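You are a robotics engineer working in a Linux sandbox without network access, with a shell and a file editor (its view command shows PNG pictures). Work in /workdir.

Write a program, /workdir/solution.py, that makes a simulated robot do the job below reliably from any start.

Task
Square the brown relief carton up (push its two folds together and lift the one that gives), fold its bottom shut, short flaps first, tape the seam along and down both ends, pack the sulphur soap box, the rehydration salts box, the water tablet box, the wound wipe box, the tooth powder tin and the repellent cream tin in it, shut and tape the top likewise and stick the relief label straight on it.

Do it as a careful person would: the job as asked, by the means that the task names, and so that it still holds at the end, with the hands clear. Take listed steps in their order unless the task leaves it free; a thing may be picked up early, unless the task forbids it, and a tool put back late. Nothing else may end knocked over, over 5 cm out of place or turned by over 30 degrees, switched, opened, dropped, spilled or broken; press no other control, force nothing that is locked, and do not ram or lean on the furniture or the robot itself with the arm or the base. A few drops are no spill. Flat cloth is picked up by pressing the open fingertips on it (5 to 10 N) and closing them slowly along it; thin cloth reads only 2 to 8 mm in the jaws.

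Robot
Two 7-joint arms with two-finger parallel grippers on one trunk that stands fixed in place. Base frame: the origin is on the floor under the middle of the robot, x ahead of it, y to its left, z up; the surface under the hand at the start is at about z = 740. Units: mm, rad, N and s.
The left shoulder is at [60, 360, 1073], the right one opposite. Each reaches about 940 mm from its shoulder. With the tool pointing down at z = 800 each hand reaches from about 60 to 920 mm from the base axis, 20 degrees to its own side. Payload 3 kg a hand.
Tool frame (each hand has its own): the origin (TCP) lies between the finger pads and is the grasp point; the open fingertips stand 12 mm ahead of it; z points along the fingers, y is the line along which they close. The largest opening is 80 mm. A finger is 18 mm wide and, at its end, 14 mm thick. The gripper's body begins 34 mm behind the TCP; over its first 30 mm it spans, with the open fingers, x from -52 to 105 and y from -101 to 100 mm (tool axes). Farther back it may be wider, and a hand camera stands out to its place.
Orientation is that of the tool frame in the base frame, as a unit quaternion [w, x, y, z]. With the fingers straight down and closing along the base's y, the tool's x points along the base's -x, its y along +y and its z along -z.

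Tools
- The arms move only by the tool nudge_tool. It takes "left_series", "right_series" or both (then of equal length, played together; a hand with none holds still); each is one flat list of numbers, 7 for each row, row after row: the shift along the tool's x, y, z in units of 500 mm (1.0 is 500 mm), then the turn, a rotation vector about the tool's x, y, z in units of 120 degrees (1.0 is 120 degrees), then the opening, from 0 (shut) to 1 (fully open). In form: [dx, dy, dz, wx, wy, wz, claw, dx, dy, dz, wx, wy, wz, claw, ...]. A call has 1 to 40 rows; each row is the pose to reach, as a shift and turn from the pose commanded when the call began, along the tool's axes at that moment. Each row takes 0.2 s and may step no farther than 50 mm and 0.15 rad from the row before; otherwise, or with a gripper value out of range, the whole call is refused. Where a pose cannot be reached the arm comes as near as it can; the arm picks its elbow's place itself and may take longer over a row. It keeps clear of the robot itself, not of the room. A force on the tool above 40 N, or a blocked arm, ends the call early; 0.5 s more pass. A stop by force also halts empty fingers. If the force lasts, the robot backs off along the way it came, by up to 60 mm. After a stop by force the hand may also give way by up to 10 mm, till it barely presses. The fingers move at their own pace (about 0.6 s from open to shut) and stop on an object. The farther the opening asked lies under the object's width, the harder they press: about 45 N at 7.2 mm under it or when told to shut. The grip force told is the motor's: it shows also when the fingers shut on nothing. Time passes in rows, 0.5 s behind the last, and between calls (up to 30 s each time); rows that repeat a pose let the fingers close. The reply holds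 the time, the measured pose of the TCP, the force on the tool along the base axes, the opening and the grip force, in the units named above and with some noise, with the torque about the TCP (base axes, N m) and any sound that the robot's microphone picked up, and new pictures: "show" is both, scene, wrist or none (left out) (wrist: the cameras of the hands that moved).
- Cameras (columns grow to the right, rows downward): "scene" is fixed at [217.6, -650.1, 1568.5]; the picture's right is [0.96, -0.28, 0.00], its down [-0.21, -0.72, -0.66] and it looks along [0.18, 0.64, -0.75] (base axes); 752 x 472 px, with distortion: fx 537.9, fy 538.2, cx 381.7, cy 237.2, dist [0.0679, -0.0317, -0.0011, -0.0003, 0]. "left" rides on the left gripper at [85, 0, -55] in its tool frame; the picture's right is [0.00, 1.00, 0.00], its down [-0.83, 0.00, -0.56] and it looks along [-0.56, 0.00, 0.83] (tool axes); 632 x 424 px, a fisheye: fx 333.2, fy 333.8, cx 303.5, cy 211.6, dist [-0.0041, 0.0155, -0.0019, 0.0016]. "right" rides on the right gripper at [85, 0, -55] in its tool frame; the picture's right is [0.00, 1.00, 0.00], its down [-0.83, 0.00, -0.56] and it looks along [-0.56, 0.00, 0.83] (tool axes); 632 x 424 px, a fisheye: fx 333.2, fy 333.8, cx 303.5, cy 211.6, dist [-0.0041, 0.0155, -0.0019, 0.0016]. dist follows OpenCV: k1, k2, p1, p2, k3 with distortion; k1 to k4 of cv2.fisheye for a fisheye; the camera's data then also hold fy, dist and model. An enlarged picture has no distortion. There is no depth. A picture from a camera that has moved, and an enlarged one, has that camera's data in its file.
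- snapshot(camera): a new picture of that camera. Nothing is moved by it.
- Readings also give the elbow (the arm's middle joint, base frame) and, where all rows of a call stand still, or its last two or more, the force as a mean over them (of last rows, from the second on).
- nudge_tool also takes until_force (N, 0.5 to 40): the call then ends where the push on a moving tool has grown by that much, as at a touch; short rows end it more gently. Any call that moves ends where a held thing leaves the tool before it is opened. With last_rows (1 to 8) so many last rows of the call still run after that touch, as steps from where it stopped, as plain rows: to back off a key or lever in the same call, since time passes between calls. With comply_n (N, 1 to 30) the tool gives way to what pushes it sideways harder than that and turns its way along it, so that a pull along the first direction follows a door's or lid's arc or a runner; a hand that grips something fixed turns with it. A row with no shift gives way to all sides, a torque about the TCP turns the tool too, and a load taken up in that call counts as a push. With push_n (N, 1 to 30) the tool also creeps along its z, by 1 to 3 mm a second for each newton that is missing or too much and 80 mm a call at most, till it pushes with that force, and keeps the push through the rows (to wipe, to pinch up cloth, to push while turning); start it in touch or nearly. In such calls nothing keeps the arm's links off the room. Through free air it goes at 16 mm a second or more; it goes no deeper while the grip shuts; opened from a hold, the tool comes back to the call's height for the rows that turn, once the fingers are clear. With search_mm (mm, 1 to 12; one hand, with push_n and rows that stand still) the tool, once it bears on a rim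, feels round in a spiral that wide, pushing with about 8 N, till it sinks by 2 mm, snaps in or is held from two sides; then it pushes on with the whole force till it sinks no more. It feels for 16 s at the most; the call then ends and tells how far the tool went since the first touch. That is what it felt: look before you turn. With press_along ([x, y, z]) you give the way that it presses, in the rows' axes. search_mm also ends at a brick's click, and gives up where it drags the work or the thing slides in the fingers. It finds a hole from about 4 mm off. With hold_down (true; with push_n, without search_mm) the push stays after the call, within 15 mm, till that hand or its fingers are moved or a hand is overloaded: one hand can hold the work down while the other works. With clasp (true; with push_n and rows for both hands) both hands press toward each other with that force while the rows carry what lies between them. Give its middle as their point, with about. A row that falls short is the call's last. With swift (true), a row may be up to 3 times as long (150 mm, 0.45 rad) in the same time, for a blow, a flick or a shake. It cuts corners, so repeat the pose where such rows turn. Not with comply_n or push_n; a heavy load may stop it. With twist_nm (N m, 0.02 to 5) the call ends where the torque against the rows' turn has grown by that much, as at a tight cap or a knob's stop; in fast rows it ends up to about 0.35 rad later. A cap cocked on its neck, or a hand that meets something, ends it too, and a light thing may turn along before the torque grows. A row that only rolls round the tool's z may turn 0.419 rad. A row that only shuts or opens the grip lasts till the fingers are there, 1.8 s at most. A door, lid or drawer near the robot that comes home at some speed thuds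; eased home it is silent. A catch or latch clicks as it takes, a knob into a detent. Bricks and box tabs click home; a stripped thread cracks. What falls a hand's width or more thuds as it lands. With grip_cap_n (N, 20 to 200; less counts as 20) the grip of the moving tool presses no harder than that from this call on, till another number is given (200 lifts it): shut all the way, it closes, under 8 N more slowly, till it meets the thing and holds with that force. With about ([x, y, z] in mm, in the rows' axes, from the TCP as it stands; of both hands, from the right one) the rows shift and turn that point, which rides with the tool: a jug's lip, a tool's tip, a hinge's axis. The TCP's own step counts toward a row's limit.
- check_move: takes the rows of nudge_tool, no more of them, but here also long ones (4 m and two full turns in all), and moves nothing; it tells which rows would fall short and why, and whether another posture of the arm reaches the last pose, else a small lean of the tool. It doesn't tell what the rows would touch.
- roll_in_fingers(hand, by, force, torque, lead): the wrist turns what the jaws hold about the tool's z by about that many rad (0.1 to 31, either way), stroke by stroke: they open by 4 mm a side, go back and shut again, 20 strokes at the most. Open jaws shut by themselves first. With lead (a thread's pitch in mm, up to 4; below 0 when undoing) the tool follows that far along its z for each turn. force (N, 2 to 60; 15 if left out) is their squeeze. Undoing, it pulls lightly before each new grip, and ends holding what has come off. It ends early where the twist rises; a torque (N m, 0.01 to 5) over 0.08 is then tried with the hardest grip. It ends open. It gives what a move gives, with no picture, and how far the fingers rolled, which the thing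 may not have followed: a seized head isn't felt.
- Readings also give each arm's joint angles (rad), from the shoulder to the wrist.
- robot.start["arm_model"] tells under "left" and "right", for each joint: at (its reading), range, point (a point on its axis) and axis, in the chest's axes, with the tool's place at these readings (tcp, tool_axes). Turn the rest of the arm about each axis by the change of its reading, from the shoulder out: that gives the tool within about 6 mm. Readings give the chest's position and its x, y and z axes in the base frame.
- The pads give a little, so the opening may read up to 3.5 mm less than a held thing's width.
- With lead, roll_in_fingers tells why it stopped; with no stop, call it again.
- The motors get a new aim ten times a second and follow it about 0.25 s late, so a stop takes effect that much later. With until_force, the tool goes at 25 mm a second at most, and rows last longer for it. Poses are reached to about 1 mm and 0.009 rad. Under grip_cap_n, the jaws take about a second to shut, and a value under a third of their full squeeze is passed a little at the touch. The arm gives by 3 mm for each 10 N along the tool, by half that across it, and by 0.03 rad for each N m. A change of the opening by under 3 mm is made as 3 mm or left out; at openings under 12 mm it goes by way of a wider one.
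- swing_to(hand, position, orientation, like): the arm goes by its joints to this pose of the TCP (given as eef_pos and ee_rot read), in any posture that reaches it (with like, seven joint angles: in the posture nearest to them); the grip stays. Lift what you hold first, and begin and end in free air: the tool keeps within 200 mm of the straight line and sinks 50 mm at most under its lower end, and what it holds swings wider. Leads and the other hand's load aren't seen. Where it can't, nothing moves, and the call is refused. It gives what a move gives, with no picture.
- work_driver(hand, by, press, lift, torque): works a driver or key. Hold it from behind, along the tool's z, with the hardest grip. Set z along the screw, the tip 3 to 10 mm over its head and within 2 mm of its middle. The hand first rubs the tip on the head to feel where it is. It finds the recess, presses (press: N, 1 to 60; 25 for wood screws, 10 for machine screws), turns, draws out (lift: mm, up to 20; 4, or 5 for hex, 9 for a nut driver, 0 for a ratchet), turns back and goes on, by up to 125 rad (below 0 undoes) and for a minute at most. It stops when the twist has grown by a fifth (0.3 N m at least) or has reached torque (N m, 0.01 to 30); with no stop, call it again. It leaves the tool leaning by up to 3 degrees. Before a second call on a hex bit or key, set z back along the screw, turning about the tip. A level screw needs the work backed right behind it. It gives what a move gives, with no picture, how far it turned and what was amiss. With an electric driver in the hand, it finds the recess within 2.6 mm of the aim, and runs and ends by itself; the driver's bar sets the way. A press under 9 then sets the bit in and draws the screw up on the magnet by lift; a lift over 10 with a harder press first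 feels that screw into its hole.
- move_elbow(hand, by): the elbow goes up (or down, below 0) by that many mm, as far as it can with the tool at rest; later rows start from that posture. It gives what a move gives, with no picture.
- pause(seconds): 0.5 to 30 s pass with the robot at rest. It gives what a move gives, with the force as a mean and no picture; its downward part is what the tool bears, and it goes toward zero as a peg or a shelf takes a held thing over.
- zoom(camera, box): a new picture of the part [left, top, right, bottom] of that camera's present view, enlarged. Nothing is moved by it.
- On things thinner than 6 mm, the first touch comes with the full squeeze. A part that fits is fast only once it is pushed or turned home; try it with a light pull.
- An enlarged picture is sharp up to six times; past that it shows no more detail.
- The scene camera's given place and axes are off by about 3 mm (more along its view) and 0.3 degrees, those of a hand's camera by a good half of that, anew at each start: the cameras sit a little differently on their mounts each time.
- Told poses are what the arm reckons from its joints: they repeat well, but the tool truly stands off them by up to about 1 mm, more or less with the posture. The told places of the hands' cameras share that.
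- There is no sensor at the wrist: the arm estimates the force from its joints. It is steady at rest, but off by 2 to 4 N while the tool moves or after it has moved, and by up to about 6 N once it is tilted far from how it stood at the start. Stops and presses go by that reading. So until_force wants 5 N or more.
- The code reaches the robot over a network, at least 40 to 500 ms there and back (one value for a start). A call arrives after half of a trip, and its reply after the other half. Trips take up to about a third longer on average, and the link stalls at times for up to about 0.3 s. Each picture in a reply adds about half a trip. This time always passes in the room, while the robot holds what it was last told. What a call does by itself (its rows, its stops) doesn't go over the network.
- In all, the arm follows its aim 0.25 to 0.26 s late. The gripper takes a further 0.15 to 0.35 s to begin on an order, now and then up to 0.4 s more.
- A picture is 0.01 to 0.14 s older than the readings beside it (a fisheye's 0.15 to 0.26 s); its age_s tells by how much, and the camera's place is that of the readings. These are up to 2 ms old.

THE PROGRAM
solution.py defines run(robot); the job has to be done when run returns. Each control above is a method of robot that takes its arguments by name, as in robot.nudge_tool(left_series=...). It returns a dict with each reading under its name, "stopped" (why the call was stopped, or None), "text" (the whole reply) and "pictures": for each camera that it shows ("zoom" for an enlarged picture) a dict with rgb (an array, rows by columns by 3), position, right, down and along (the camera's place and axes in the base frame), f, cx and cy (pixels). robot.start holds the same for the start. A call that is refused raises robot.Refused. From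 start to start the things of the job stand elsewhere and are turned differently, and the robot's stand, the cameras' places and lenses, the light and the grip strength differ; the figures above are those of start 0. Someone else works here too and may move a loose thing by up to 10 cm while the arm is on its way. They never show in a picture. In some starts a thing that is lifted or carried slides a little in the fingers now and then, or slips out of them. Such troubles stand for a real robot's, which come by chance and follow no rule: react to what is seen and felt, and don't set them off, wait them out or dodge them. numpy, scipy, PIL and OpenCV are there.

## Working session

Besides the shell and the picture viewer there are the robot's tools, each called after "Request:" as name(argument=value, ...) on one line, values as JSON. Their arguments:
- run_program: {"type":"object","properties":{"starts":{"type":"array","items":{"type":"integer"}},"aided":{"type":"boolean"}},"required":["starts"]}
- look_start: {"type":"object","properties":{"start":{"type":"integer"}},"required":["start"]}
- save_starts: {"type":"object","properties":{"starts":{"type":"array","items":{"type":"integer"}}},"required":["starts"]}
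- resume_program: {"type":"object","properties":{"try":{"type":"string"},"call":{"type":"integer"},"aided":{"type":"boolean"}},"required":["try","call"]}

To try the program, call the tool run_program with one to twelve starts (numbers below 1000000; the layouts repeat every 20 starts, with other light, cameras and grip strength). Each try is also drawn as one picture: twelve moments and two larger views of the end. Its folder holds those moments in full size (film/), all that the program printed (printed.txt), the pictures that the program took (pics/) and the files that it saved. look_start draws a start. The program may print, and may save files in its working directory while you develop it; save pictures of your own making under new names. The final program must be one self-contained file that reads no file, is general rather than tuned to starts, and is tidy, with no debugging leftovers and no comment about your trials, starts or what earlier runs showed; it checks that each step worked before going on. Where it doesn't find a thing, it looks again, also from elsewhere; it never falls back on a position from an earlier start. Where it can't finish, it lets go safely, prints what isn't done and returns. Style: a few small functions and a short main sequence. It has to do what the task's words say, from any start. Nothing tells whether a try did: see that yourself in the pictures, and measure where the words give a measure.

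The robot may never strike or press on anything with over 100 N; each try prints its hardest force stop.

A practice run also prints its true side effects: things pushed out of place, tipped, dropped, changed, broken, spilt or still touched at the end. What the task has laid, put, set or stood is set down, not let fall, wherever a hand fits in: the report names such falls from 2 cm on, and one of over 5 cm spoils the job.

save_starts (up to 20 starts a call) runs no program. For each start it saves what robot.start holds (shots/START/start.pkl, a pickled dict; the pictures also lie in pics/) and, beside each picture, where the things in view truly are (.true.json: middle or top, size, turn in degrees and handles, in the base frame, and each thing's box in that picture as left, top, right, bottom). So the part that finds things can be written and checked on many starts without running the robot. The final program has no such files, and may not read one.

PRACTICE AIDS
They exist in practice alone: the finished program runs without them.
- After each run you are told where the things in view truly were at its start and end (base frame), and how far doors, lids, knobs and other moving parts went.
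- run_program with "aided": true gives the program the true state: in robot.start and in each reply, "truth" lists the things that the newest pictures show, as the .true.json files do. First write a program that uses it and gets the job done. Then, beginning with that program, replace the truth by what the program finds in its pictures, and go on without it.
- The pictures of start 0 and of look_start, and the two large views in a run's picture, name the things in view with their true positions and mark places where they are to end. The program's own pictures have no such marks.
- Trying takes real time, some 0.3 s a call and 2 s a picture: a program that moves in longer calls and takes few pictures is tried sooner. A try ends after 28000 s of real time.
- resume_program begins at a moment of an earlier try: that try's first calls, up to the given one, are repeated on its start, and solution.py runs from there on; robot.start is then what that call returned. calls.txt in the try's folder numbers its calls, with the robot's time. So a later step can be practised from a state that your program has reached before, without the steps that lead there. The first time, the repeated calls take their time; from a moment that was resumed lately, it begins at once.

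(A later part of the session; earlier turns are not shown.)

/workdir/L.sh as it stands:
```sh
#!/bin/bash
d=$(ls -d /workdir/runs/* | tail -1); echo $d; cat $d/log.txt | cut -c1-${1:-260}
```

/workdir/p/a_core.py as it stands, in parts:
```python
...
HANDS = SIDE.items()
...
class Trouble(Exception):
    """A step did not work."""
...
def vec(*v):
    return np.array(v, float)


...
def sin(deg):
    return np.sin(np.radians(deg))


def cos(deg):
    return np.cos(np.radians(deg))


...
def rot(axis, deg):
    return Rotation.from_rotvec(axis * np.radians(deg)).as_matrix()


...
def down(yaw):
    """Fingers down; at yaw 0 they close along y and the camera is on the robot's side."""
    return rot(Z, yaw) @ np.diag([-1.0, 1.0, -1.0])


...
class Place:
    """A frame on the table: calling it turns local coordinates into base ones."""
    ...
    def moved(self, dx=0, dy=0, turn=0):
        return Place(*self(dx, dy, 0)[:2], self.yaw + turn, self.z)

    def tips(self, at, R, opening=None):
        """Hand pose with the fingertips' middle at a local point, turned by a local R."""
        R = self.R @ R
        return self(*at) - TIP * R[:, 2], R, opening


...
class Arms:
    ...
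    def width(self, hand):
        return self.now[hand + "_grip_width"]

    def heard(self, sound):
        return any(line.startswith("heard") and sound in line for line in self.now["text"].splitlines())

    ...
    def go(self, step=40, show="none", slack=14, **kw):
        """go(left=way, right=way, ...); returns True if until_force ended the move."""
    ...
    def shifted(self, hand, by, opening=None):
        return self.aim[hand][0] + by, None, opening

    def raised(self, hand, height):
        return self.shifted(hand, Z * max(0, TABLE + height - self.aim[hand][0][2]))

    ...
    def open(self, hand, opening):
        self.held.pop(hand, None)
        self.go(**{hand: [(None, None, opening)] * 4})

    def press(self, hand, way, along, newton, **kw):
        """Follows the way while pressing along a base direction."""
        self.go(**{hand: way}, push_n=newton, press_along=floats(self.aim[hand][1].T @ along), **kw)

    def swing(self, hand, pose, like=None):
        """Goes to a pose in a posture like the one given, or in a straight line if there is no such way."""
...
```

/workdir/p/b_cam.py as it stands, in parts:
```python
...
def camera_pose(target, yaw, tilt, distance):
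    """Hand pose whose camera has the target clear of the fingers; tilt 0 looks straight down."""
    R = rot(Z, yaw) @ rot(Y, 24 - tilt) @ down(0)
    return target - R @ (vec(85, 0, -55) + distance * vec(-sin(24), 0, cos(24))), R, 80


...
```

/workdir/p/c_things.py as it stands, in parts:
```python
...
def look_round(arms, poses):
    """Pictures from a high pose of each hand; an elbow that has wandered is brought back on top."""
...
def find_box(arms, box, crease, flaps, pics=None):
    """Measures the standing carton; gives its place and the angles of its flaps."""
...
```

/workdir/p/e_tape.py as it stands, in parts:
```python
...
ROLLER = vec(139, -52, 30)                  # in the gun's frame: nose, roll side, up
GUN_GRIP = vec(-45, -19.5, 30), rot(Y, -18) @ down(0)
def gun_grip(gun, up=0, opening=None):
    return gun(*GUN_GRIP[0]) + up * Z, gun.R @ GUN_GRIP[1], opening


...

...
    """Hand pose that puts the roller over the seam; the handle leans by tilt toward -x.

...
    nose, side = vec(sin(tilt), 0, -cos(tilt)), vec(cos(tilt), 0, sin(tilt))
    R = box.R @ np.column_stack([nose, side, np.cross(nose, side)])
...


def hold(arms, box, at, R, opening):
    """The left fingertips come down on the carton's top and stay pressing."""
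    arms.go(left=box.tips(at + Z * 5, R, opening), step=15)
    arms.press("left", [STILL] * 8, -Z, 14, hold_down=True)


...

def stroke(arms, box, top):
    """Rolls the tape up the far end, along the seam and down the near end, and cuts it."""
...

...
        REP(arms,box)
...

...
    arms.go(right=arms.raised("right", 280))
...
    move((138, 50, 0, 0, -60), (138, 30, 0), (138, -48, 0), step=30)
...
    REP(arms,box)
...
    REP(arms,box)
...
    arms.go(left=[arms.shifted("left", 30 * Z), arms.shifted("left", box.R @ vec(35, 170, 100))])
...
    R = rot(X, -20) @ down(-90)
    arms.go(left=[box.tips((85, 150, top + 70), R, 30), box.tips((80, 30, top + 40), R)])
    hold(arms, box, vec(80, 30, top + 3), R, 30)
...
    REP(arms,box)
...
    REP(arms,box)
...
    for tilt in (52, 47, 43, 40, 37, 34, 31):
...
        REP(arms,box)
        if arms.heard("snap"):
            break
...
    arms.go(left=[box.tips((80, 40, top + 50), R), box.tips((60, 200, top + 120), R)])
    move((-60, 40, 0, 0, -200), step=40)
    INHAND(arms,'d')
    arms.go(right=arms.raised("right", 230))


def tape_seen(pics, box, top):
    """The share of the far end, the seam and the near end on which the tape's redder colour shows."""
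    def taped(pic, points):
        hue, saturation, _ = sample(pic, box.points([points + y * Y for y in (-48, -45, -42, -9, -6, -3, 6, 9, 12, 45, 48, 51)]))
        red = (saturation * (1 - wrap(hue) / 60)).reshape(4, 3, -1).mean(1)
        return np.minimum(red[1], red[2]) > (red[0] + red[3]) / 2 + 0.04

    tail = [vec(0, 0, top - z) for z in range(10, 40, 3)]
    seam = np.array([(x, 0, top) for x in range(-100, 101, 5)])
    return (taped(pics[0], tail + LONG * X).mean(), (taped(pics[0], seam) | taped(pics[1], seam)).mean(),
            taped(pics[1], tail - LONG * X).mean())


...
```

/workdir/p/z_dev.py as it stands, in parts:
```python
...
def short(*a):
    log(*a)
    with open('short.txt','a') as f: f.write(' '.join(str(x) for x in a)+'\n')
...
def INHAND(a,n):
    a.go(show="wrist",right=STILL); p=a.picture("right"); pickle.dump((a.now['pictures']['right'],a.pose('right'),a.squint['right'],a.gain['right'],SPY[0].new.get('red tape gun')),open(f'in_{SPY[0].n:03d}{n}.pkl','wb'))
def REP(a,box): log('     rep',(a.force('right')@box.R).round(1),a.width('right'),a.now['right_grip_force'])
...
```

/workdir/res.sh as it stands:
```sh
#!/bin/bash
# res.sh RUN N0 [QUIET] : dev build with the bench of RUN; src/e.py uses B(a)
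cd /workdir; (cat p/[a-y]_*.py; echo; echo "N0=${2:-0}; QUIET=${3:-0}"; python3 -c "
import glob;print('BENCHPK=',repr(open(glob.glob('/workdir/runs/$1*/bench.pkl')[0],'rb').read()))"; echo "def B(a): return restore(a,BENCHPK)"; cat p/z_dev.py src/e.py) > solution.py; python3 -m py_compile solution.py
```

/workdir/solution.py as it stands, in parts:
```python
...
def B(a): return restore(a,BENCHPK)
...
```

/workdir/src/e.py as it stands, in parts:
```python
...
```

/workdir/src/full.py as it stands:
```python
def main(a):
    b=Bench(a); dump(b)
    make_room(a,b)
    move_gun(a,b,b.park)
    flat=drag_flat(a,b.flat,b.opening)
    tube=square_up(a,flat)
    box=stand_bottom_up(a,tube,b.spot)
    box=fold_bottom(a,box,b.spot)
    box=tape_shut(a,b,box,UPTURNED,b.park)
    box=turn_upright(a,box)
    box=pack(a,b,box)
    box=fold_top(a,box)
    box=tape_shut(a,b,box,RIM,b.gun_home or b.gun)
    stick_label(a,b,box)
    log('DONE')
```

```bash
cd /workdir && cat > /tmp/e4.py <<'E'
s=open('p/e_tape.py').read()
a=s.index('def roller_at'); b=s.index('def hold(')
s=s[:a]+'''def roller_at(box, out, x, z, tilt, wind=0, y=0):
    """Hand pose that puts the roller over the seam; the handle leans by tilt toward -x.

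    The handle gives in the fingers: the wrist is wound on to press the roller against an end wall,
    and the gun then stands farther out."""
    nose, side = vec(sin(tilt), 0, -cos(tilt)), vec(cos(tilt), 0, sin(tilt))
    R = box.R @ np.column_stack([nose, side, np.cross(nose, side)])
    return box(x, y, z) + R @ (GUN_GRIP[0] - ROLLER - out * X), R @ GUN_GRIP[1] @ rot(Z, wind), None


'''+s[b:]
a=s.index('def stroke'); b=s.index('def tape_seen')
s=s[:a]+'''def stroke(arms, box, top):
    """Rolls the tape up the far end, along the seam and down the near end, and cuts it."""
    def move(*way, step=6):
        arms.go(right=[roller_at(box, out, x, top + z, *rest) for x, z, *rest in way], step=step)

    def roll(*xs):
        arms.press("right", [roller_at(box, out, x, top + 11, 3) for x in xs], -Z, 8, step=8)
        REP(arms,box)
        if arms.width("right") > arms.held["right"] + 2:
            raise Trouble("the roller caught on the carton")
        return (arms.aim["right"][0] - roller_at(box, 0, xs[-1], top + 11, 3)[0])[2]

    out, wind = 0, 260 / arms.now["right_grip_force"]
    arms.go(right=arms.raised("right", 280))
    arms.swing("right", roller_at(box, 0, 20, 290, 0, y=-200), [-.8, .7, .6, 1.3, .6, 2.1, 1])
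    move((138, 50, 0, 0, -60), (138, 30, 0), (138, -48, 0), step=30)
    move((126, -48, 0), *[(126, z, 0, wind) for z in (-48, -48, -10, -10)])
    REP(arms,box)
    out = 0.35 * wind
    move((124, -10, 0), (124, 2, 0), (119, 12, 0), (110, 17, 0), (99, 16, 2), (95, 13, 3))
    REP(arms,box)
    out = roll(*[95] * 6, 50)
    arms.go(left=[arms.shifted("left", 30 * Z), arms.shifted("left", box.R @ vec(35, 170, 100))])
    out = roll(-60)
    R = rot(X, -20) @ down(-90)
    arms.go(left=[box.tips((85, 150, top + 70), R, 30), box.tips((80, 30, top + 40), R)])
    hold(arms, box, vec(80, 30, top + 3), R, 30)
    out = roll(-104)
    short('  z',round(out,1),round(wind,1),arms.now["right_grip_force"])
    move(*[(-104, 15, tilt) for tilt in range(2, 63, 5)], step=20)
    move((-113, 15, 62), (-125, 13, 62), (-133, 3, 62), (-133, -11, 62), (-124, -11, 62))
    REP(arms,box)
    move(*[(-124, z, 62, -wind) for z in (-11, -11, -46, -46)])
    REP(arms,box)
    move((-119, -44, 62))
    for tilt in (52, 47, 43, 40, 37, 34, 31):
        move((-117, -40, tilt), (-117, -40, tilt), step=12)
        REP(arms,box)
        if arms.heard("snap"):
            break
    move((-145, -40, 42), (-155, 30, 20), step=15)
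    arms.go(left=[box.tips((80, 40, top + 50), R), box.tips((60, 200, top + 120), R)])
    move((-60, 40, 0, 0, -200), step=40)
    INHAND(arms,'d')
    arms.go(right=arms.raised("right", 230))


'''+s[b:]
open('p/e_tape.py','w').write(s.replace('WIND = 20\n',''))
E
python3 /tmp/e4.py; cat > src/st.py <<'E'
def main(a):
    b=B(a); a.held={'right':22}
    box=Place(*BOX)
    stroke(a,box.moved(0,5),crease+3)
    a.go(right=[gun_grip(b.park,300),gun_grip(b.park,20),gun_grip(b.park,1)],step=25); a.open('right',60)
    pics = look_round(a, {h: camera_pose(box(s * 90, 0, crease - 30), box.yaw - 50 - s * 88, 42, 400) for h, s in HANDS})
    box, _ = find_box(a, box, crease, (80, 90, 80, 90), pics)
    tape_seen(pics, box, crease + 3)
E
(cat src/st.py; echo "BOX=(492,-252,34.1); crease=UPTURNED") > src/e.py; ./res.sh 100_start12 115 1; grep -E "fit@3[0-9][0-9] carton" runs/100_start3/log.txt | cut -c1-150
```

```text
  fit@300 carton (479,-219,32.9) [0, -63, -1, -60, 0] 0.90 | C[425,-135,788] y33 t90 I[478,-216,748] ftf -59 ktf -58
  fit@316 carton (477,-217,33.8) [0, 52, 95, 56, 99] 0.96 | C[424,-136,787] y33 t90 I[477,-216,748] ftf 49 ktf 48 ltf 88
  fit@327 carton (477,-218,34.0) [0, 94, 92, 95, 92] 0.80 | C[424,-136,787] y33 t90 I[477,-216,748] ftf 90 ktf 90 kw 90 lbf 90 ltf 90 lw 90 rtf 90
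```

Request:
resume_program(try="100_start12", call=115, aided=true)

```text
start 12: the program ran to its end; ended at 388 s after 32 calls; force stops 0; side effects: none; picture: runs/104_start12/film.png
truly, at the start (base frame, mm): brown relief carton middle [436.0, -162.0, 742.0], turned -105.0 degrees; sulphur soap box middle [505.0, 200.0, 754.0], turned 8.0 degrees; brown relief carton inside top [398.0, -152.0, 838.0], turned -105.0 degrees; rehydration salts box middle [337.0, 177.0, 756.0], turned -81.0 degrees; water tablet box middle [254.0, 208.0, 752.0], turned 110.0 degrees; wound wipe box middle [309.0, 56.0, 755.0], turned -45.0 degrees; tooth powder tin middle [648.0, 189.0, 757.0], turned -63.0 degrees; repellent cream tin middle [421.0, 210.0, 754.0], turned -178.0 degrees; relief label middle [508.0, 59.0, 815.0], turned -88.0 degrees; carton leaflet middle [772.0, -321.0, 873.0], turned -101.0 degrees; brown relief carton left top flap middle [527.0, -170.0, 749.0], turned to 0.0 degrees (shut 90.0, open 0.0); brown relief carton front top flap middle [527.0, -186.0, 742.0], turned to 0.0 degrees (shut 90.0, open 0.0); label feeder middle [536.0, 60.0, 777.0], turned -88.0 degrees; brown relief carton back top flap middle [478.0, -369.0, 752.0], turned to 0.0 degrees (shut 90.0, open 0.0); brown relief carton left wall middle [440.0, -147.0, 749.0], turned to 2.0 degrees (shut 90.0, open 0.0); brown relief carton right top flap middle [471.0, -383.0, 745.0], turned to -0.0 degrees (shut 90.0, open 0.0)
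truly, at the end (base frame, mm): brown relief carton middle [436.0, -171.0, 881.0], turned -146.0 degrees; sulphur soap box middle [505.0, 200.0, 754.0], turned 8.0 degrees; brown relief carton inside top [491.0, -251.0, 921.0], turned -146.0 degrees; rehydration salts box middle [337.0, 177.0, 756.0], turned -81.0 degrees; water tablet box middle [254.0, 208.0, 752.0], turned 110.0 degrees; wound wipe box middle [309.0, 56.0, 755.0], turned -45.0 degrees; tooth powder tin middle [648.0, 189.0, 757.0], turned -63.0 degrees; repellent cream tin middle [421.0, 210.0, 754.0], turned -178.0 degrees; relief label middle [508.0, 59.0, 815.0], turned -88.0 degrees; brown relief carton left bottom flap middle [545.0, -215.0, 923.0], turned to 90.1 degrees (shut 90.0, open 0.0); brown relief carton right bottom flap middle [439.0, -286.0, 923.0], turned to 90.1 degrees (shut 90.0, open 0.0); brown relief carton left wall middle [584.0, -188.0, 881.0], turned to 90.8 degrees (shut 90.0, open 0.0); brown relief carton right wall middle [400.0, -314.0, 881.0], turned to 90.8 degrees (shut 90.0, open 0.0); brown relief carton front bottom flap middle [463.0, -211.0, 927.0], turned to 90.3 degrees (shut 90.0, open 0.0); brown relief carton back bottom flap middle [520.0, -290.0, 927.0], turned to 90.1 degrees (shut 90.0, open 0.0); brown relief carton back wall middle [548.0, -330.0, 881.0], turned to 89.2 degrees (shut 90.0, open 0.0)
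truly, parts that move: brown relief carton left top flap turns from 90 (shut) to 0 (open) degrees: 0 at the start, 0 to 0 on the way, 0 at the end; brown relief carton front top flap turns from 90 (shut) to 0 (open) degrees: 0 at the start, 0 to 1.5 on the way, 1.5 at the end; brown relief carton back top flap turns from 90 (shut) to 0 (open) degrees: 0 at the start, 0 to 1.7 on the way, 0.7 at the end; brown relief carton left wall turns from 90 (shut) to 0 (open) degrees: 2 at the start, 2 to 90.8 on the way, 90.8 at the end; brown relief carton right top flap turns from 90 (shut) to 0 (open) degrees: -0 at the start, -0 to -0 on the way, -0 at the end; brown relief carton right bottom flap turns from 90 (shut) to 0 (open) degrees: 90 at the start, 90 to 90.2 on the way, 90.1 at the end; brown relief carton right wall turns from 90 (shut) to 0 (open) degrees: 90.8 at the start, 90.8 to 90.8 on the way, 90.8 at the end; brown relief carton front bottom flap turns from 90 (shut) to 0 (open) degrees: 90.2 at the start, 90.2 to 90.3 on the way, 90.3 at the end
```

```bash
cd /workdir && ./L.sh 150 | grep -v " l\["
```

```text
/workdir/runs/104_start12
> stroke @115
116[317] r[374,-711,1020] F[-1,-1,-5] w22.0 
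117[321]S r[645,-385,1214] F[-1,0,-4] w22.0 
118[324] r[631,-152,1067] F[1,1,-3] w22.0 
119[328] r[623,-158,1104] F[3,2,-6] w25.4 
   119 TEXT ['heard: rip']
     rep [ 3.7  0.3 -5.7] 25.4 20.9
120[332] r[588,-180,1133] F[0,2,-4] w22.0 
     rep [ 1.3  1.8 -3.6] 22.0 21.4
121[335] r[551,-205,1132] F[1,1,3] w22.0 
   121 TEXT ['heard: rip, rip']
     rep [ 1.1 -0.   2.7] 22.0 20.6
123[340] r[459,-267,1132] F[0,1,4] w22.0 
   123 TEXT ['heard: rip, rip']
     rep [1.2 0.9 4. ] 22.0 21.4
127[348] r[422,-291,1132] F[0,1,4] w22.0 
   127 TEXT ['heard: rip']
     rep [0.7 1.  4. ] 22.0 21.1
  z 4.6 12.6 21.1
128[351] r[277,-387,1061] F[0,3,-5] w22.0 
129[354] r[259,-399,1036] F[-5,-2,-4] w22.0 
     rep [-5.2  1.2 -4.4] 22.0 21.0
130[357] r[259,-400,1001] F[-4,-3,-3] w26.5 
   130 TEXT ['heard: rip, rip']
     rep [-5.   0.  -3.4] 26.5 20.8
131[358] r[264,-396,1003] F[0,0,-5] w26.5 
132[359] r[285,-382,1032] F[0,0,-5] w26.4 
     rep [ 0.1  0.5 -5.2] 26.4 21.6
133[360] r[295,-374,1042] F[0,0,-6] w26.3 
     rep [ 0.1  0.4 -6. ] 26.3 20.5
134[362] r[304,-369,1050] F[-1,1,-5] w26.2 
     rep [ 0.1  1.5 -5.3] 26.2 21.2
135[363] r[312,-364,1055] F[-1,0,-3] w25.4 
     rep [-0.2  0.8 -3.4] 25.4 20.9
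136[364] r[319,-359,1060] F[0,0,-4] w25.3 
     rep [-0.3  0.2 -3.6] 25.3 20.9
137[365] r[327,-354,1064] F[1,0,-4] w24.7 
     rep [ 1.2 -0.6 -4. ] 24.7 21.5
138[366] r[334,-349,1068] F[1,0,-6] w24.6 
     rep [ 0.6 -0.4 -5.9] 24.6 20.9
139[369] r[332,-351,1148] F[0,0,-5] w22.7 
141[373] r[578,-427,1157] F[-2,1,-3] w22.0 
   141 TEXT ['heard: snap']
142[374] r[578,-427,1157] F[-1,1,-3] w22.0 
143[375] r[578,-427,1157] F[-1,1,-3] w22.0 
144[381] r[372,-708,771] F[0,0,-1] w22.0 
145[383] r[372,-707,770] F[1,0,-1] 
  fit@147 carton (493,-251,34.2) [-1, 88, 85, 93, 94] 0.98 | C[436,-171,881] y-146 t90 I[491,-251,921] fbf 90 kbf 90 kw 89 lbf 90 lw 91 rbf 90 rw 91
  tails,centre [64, 64, 1.1, 1.1]
  tape [1. 1. 1.]
```

```bash
cd /workdir && ls && wc -l p/* src/full.py && cat mk.sh res.sh G.sh S.sh L.sh && cat p/a_core.py
```

```text
G.sh
L.sh
S.sh
__pycache__
crop.py
cstat.py
devlib.py
ed.py
fake.py
gunfit.py
kin.py
kin2.py
lay.py
map20.py
mk.sh
mont.py
p
p_bak1
p_bak2
p_bak3
p_old
pics
res.sh
runs
shots
solution.py
src
start0
t1.py
t5.py
t_col.py
t_find.py
t_fit.py
t_g2.py
t_g3.py
t_gain.py
t_grasp.py
t_in.py
t_lab.py
t_wb.py
v
vlib.py
  269 p/a_core.py
  144 p/b_cam.py
  235 p/c_things.py
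  192 p/d_carton.py
  153 p/e_tape.py
  190 p/f_pack.py
   60 p/g_label.py
  112 p/z_dev.py
   15 src/full.py
 1370 total
#!/bin/bash
# mk.sh N0 : dev build
cd /workdir; (cat p/[a-y]_*.py; echo; echo "N0=${1:-0}; QUIET=${2:-0}"; cat p/z_dev.py src/e.py) > solution.py; python3 -m py_compile solution.py
#!/bin/bash
# res.sh RUN N0 [QUIET] : dev build with the bench of RUN; src/e.py uses B(a)
cd /workdir; (cat p/[a-y]_*.py; echo; echo "N0=${2:-0}; QUIET=${3:-0}"; python3 -c "
import glob;print('BENCHPK=',repr(open(glob.glob('/workdir/runs/$1*/bench.pkl')[0],'rb').read()))"; echo "def B(a): return restore(a,BENCHPK)"; cat p/z_dev.py src/e.py) > solution.py; python3 -m py_compile solution.py
#!/bin/bash
# G.sh RUN [pattern] [tail]: key lines of each start
n=${1:-$(ls /workdir/runs | tail -1 | cut -c1-3)}
for d in /workdir/runs/${n}_*; do echo "## $(basename $d) $(grep -c DONE $d/log.txt)"; grep -E "${2:-TROUBLE|REFUSED|tails|  z |crack|thud|stopped|Error|limit|out of reach}" $d/short.txt | tail -n ${3:-14} | cut -c1-230; done
#!/bin/bash
# S.sh [run number] [tail]: short logs
n=${1:-$(ls /workdir/runs | tail -1 | cut -c1-3)}
for d in /workdir/runs/${n}_*; do echo "## $d"; tail -n ${2:-200} $d/short.txt | cut -c1-${3:-220}; done
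#!/bin/bash
d=$(ls -d /workdir/runs/* | tail -1); echo $d; cat $d/log.txt | cut -c1-${1:-260}
from collections import namedtuple
from itertools import product

import cv2
import numpy as np
from scipy.optimize import minimize
from scipy.spatial.transform import Rotation

X, Y, Z = np.eye(3)
SIDE = {"left": 1, "right": -1}
HANDS = SIDE.items()
SHOULDER = {"left": (60, 360), "right": (60, -360)}
TABLE = 740.0
TIP = 12.0                      # fingertips ahead of the grasp point
CARRY = 270.0                   # a height that clears everything on the bench
STILL = (None, None, None)      # a way point that changes nothing


class Trouble(Exception):
    """A step did not work."""


class Slipped(Trouble):
    """A held thing left the fingers."""


# ---------------------------------------------------------------- geometry

def vec(*v):
    return np.array(v, float)


def floats(values):
    return [float(v) for v in values]


def sin(deg):
    return np.sin(np.radians(deg))


def cos(deg):
    return np.cos(np.radians(deg))


def unit(v):
    return np.asarray(v, float) / np.linalg.norm(v)


def wrap(deg, period=360):
    return (deg + period / 2) % period - period / 2


def rot(axis, deg):
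    return Rotation.from_rotvec(axis * np.radians(deg)).as_matrix()


def rotvec(R):
    return Rotation.from_matrix(R).as_rotvec()


def down(yaw):
    """Fingers down; at yaw 0 they close along y and the camera is on the robot's side."""
    return rot(Z, yaw) @ np.diag([-1.0, 1.0, -1.0])


def reach(hand, p):
    return np.linalg.norm(p[:2] - SHOULDER[hand])


def lifted(pose, by):
    return pose[0] + by * Z, pose[1], pose[2]


def azimuth(hand, p):
    x, y = p[:2] - SHOULDER[hand]
    return np.degrees(np.arctan2(y, x))


def twist(hand, pose):
    """How far from mid-range the wrist of a hand pointing down is turned."""
    yaw = np.degrees(np.arctan2(-pose[1][0, 1], pose[1][1, 1]))
    return wrap(yaw - azimuth(hand, pose[0]) + 45 * SIDE[hand])


def elbow_up(hand, pose):
    """Roughly the joint angles of an arm that has its hand pointing down and its elbow on top."""
    return np.radians([-SIDE[hand] * azimuth(hand, pose[0]), 10, 0, 120, 0, 60, SIDE[hand] * twist(hand, pose) - 45])


class Place:
    """A frame on the table: calling it turns local coordinates into base ones."""

    def __init__(self, x, y, yaw, z=0):
        self.o, self.yaw, self.z, self.R = vec(x, y, TABLE + z), yaw, z, rot(Z, yaw)

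    def __call__(self, *v):
        return self.o + self.R @ vec(*v)

    def points(self, local):
        return self.o + np.array(local) @ self.R.T

    def local(self, p):
        return (p - self.o) @ self.R

    def moved(self, dx=0, dy=0, turn=0):
        return Place(*self(dx, dy, 0)[:2], self.yaw + turn, self.z)

    def tips(self, at, R, opening=None):
        """Hand pose with the fingertips' middle at a local point, turned by a local R."""
        R = self.R @ R
        return self(*at) - TIP * R[:, 2], R, opening


# ---------------------------------------------------------------- motion

class Arms:
    """Moves the hands through absolute poses (position, rotation, opening in mm)."""

    def __init__(self, robot):
        self.robot, self.now = robot, robot.start
        self.aim = {h: (*self.pose(h), 80.0) for h, _ in HANDS}
        self.squint = {h: np.zeros(3) for h, _ in HANDS}
        self.gain = {h: np.ones(3) for h, _ in HANDS}
        self.held = {}

    def pose(self, hand):
        w, x, y, z = self.now[hand + "_ee_rot"]
        return vec(*self.now[hand + "_eef_pos"]), Rotation.from_quat([x, y, z, w]).as_matrix()

    def force(self, hand):
        return vec(*self.now[hand + "_force"])

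    def width(self, hand):
        return self.now[hand + "_grip_width"]

    def heard(self, sound):
        return any(line.startswith("heard") and sound in line for line in self.now["text"].splitlines())

    def sync(self, *hands):
        for h in hands or self.aim:
            self.aim[h] = (*self.pose(h), self.aim[h][2])

    def rows(self, ways, step):
        """Cuts way points into rows, equally many for each hand; None keeps a value."""
        last = {h: self.aim[h] for h in ways}
        rows = []
        for i in range(max(map(len, ways.values()))):
            goal = {h: tuple(a if v is None else v for a, v in zip(last[h], w[min(i, len(w) - 1)]))
                    for h, w in ways.items()}
            turn = {h: rotvec(last[h][1].T @ goal[h][1]) for h in ways}
            n = max(1, *(int(np.ceil(max(np.linalg.norm(goal[h][0] - last[h][0]) / step,
                                         np.linalg.norm(turn[h]) / 0.12) - 1e-6)) for h in ways))
            for t in np.arange(1, n + 1) / n:
                rows.append({h: (last[h][0] + t * (goal[h][0] - last[h][0]),
                                 last[h][1] @ Rotation.from_rotvec(t * turn[h]).as_matrix(),
                                 goal[h][2]) for h in ways})
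            last = goal
        return rows

    def series(self, hand, rows):
        p0, R0, _ = self.aim[hand]
        return [float(v) for p, R, opening in (row[hand] for row in rows)
                for v in (*R0.T @ (p - p0) / 500, *rotvec(R0.T @ R) / np.radians(120), opening / 80)]

    def go(self, step=40, show="none", slack=14, **kw):
        """go(left=way, right=way, ...); returns True if until_force ended the move."""
        ways = {h: kw.pop(h) for h, _ in HANDS if h in kw}
        rows = self.rows({h: w if isinstance(w, list) else [w] for h, w in ways.items()}, step)
        while rows:
            n = 1
            while n < min(40, len(rows)) and all(
                    np.linalg.norm(rotvec(self.aim[h][1].T @ rows[n][h][1])) < 2 for h in ways):
                n += 1
            part, rows, start = rows[:n], rows[n:], dict(self.aim)
            self.now = self.robot.nudge_tool(show="none" if rows else show, **kw,
                                             **{h + "_series": self.series(h, part) for h in ways})
            self.aim.update(part[-1])
            if self.now["stopped"]:
                self.sync()
            elif "push_n" in kw:
                self.follow_creep(ways, kw, start)
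            if self.touched():
                return True
            short = max(max(np.linalg.norm(self.pose(h)[0] - self.aim[h][0]),
                            90 * np.linalg.norm(rotvec(self.pose(h)[1].T @ self.aim[h][1]))) for h in ways)
            if short > 14:
                self.sync(*ways)
            if short > slack:
                raise Trouble("a pose was out of reach")
        return False

    def touched(self):
        """Whether the last move ended at an awaited touch; anything else that ended it is trouble."""
        stopped = self.now["stopped"] or ""
        for h, width in self.held.items():
            if self.width(h) < width - 10 or "left the tool" in stopped:
                del self.held[h]
                raise Slipped(f"something slipped out of the {h} hand")
        if stopped and "as much as was asked" not in stopped:
            raise Trouble(stopped)
        return bool(stopped)

    def both(self, poses, **kw):
        """Follows a list of {hand: pose}."""
        return self.go(**{h: [p[h] for p in poses] for h in poses[0]}, **kw)

    def follow_creep(self, hands, kw, start):
        for h in hands:
            p, R, opening = self.aim[h]
            along = start[h][1] @ kw["press_along"]
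            give = kw["push_n"] * (0.15 + 0.15 * (along @ R[:, 2]) ** 2)
            self.aim[h] = p + along * ((self.pose(h)[0] - p) @ along + give), R, opening

    def shifted(self, hand, by, opening=None):
        return self.aim[hand][0] + by, None, opening

    def raised(self, hand, height):
        return self.shifted(hand, Z * max(0, TABLE + height - self.aim[hand][0][2]))

    def grip(self, hand, newton=200):
        self.go(**{hand: [(None, None, 0)] * 4}, grip_cap_n=newton)
        self.held[hand] = self.width(hand)
        return self.held[hand]

    def open(self, hand, opening):
        self.held.pop(hand, None)
        self.go(**{hand: [(None, None, opening)] * 4})

    def press(self, hand, way, along, newton, **kw):
        """Follows the way while pressing along a base direction."""
        self.go(**{hand: way}, push_n=newton, press_along=floats(self.aim[hand][1].T @ along), **kw)

    def swing(self, hand, pose, like=None):
        """Goes to a pose in a posture like the one given, or in a straight line if there is no such way."""
        x, y, z, w = Rotation.from_matrix(pose[1]).as_quat()
        try:
            self.now = self.robot.swing_to(hand=hand, position=floats(pose[0]), orientation=floats((w, x, y, z)),
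                                           like=floats(like or elbow_up(hand, pose)))
        except self.robot.Refused:
            self.go(**{hand: pose}, slack=80)
        self.sync(hand)
        self.touched()

    def travel(self, hand, pose):
        """Takes the hand over everything on the bench to a pose."""
        above = vec(*pose[0][:2], max(pose[0][2], TABLE + CARRY))
        above[:2] -= unit(above[:2] - SHOULDER[hand]) * max(0, reach(hand, above) - 750)
        self.go(**{hand: self.raised(hand, CARRY)}, slack=80)
        self.swing(hand, (above, *pose[1:]))
        self.go(**{hand: pose}, slack=80)

    def look(self, *hands):
        """Comes to rest and gives those hands' pictures."""
        self.go(show="wrist", **{h: STILL for h in hands})
        self.sync(*hands)
        return [self.picture(h) for h in hands]

    def look_from(self, **ways):
        self.go(slack=80, **ways)
        return self.look(*ways)

    def picture(self, hand):
        pic = self.now["pictures"][hand]
        axes = np.array([pic["right"], pic["down"], pic["along"]])
        return dict(pic, axes=Rotation.from_rotvec(self.squint[hand]).as_matrix().T @ axes, opening=self.width(hand),
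                    rgb=cv2.GaussianBlur(np.float32(pic["rgb"] * self.gain[hand]), (0, 0), 0.7))

    def wait(self, seconds):
        self.now = self.robot.pause(seconds=seconds)
```

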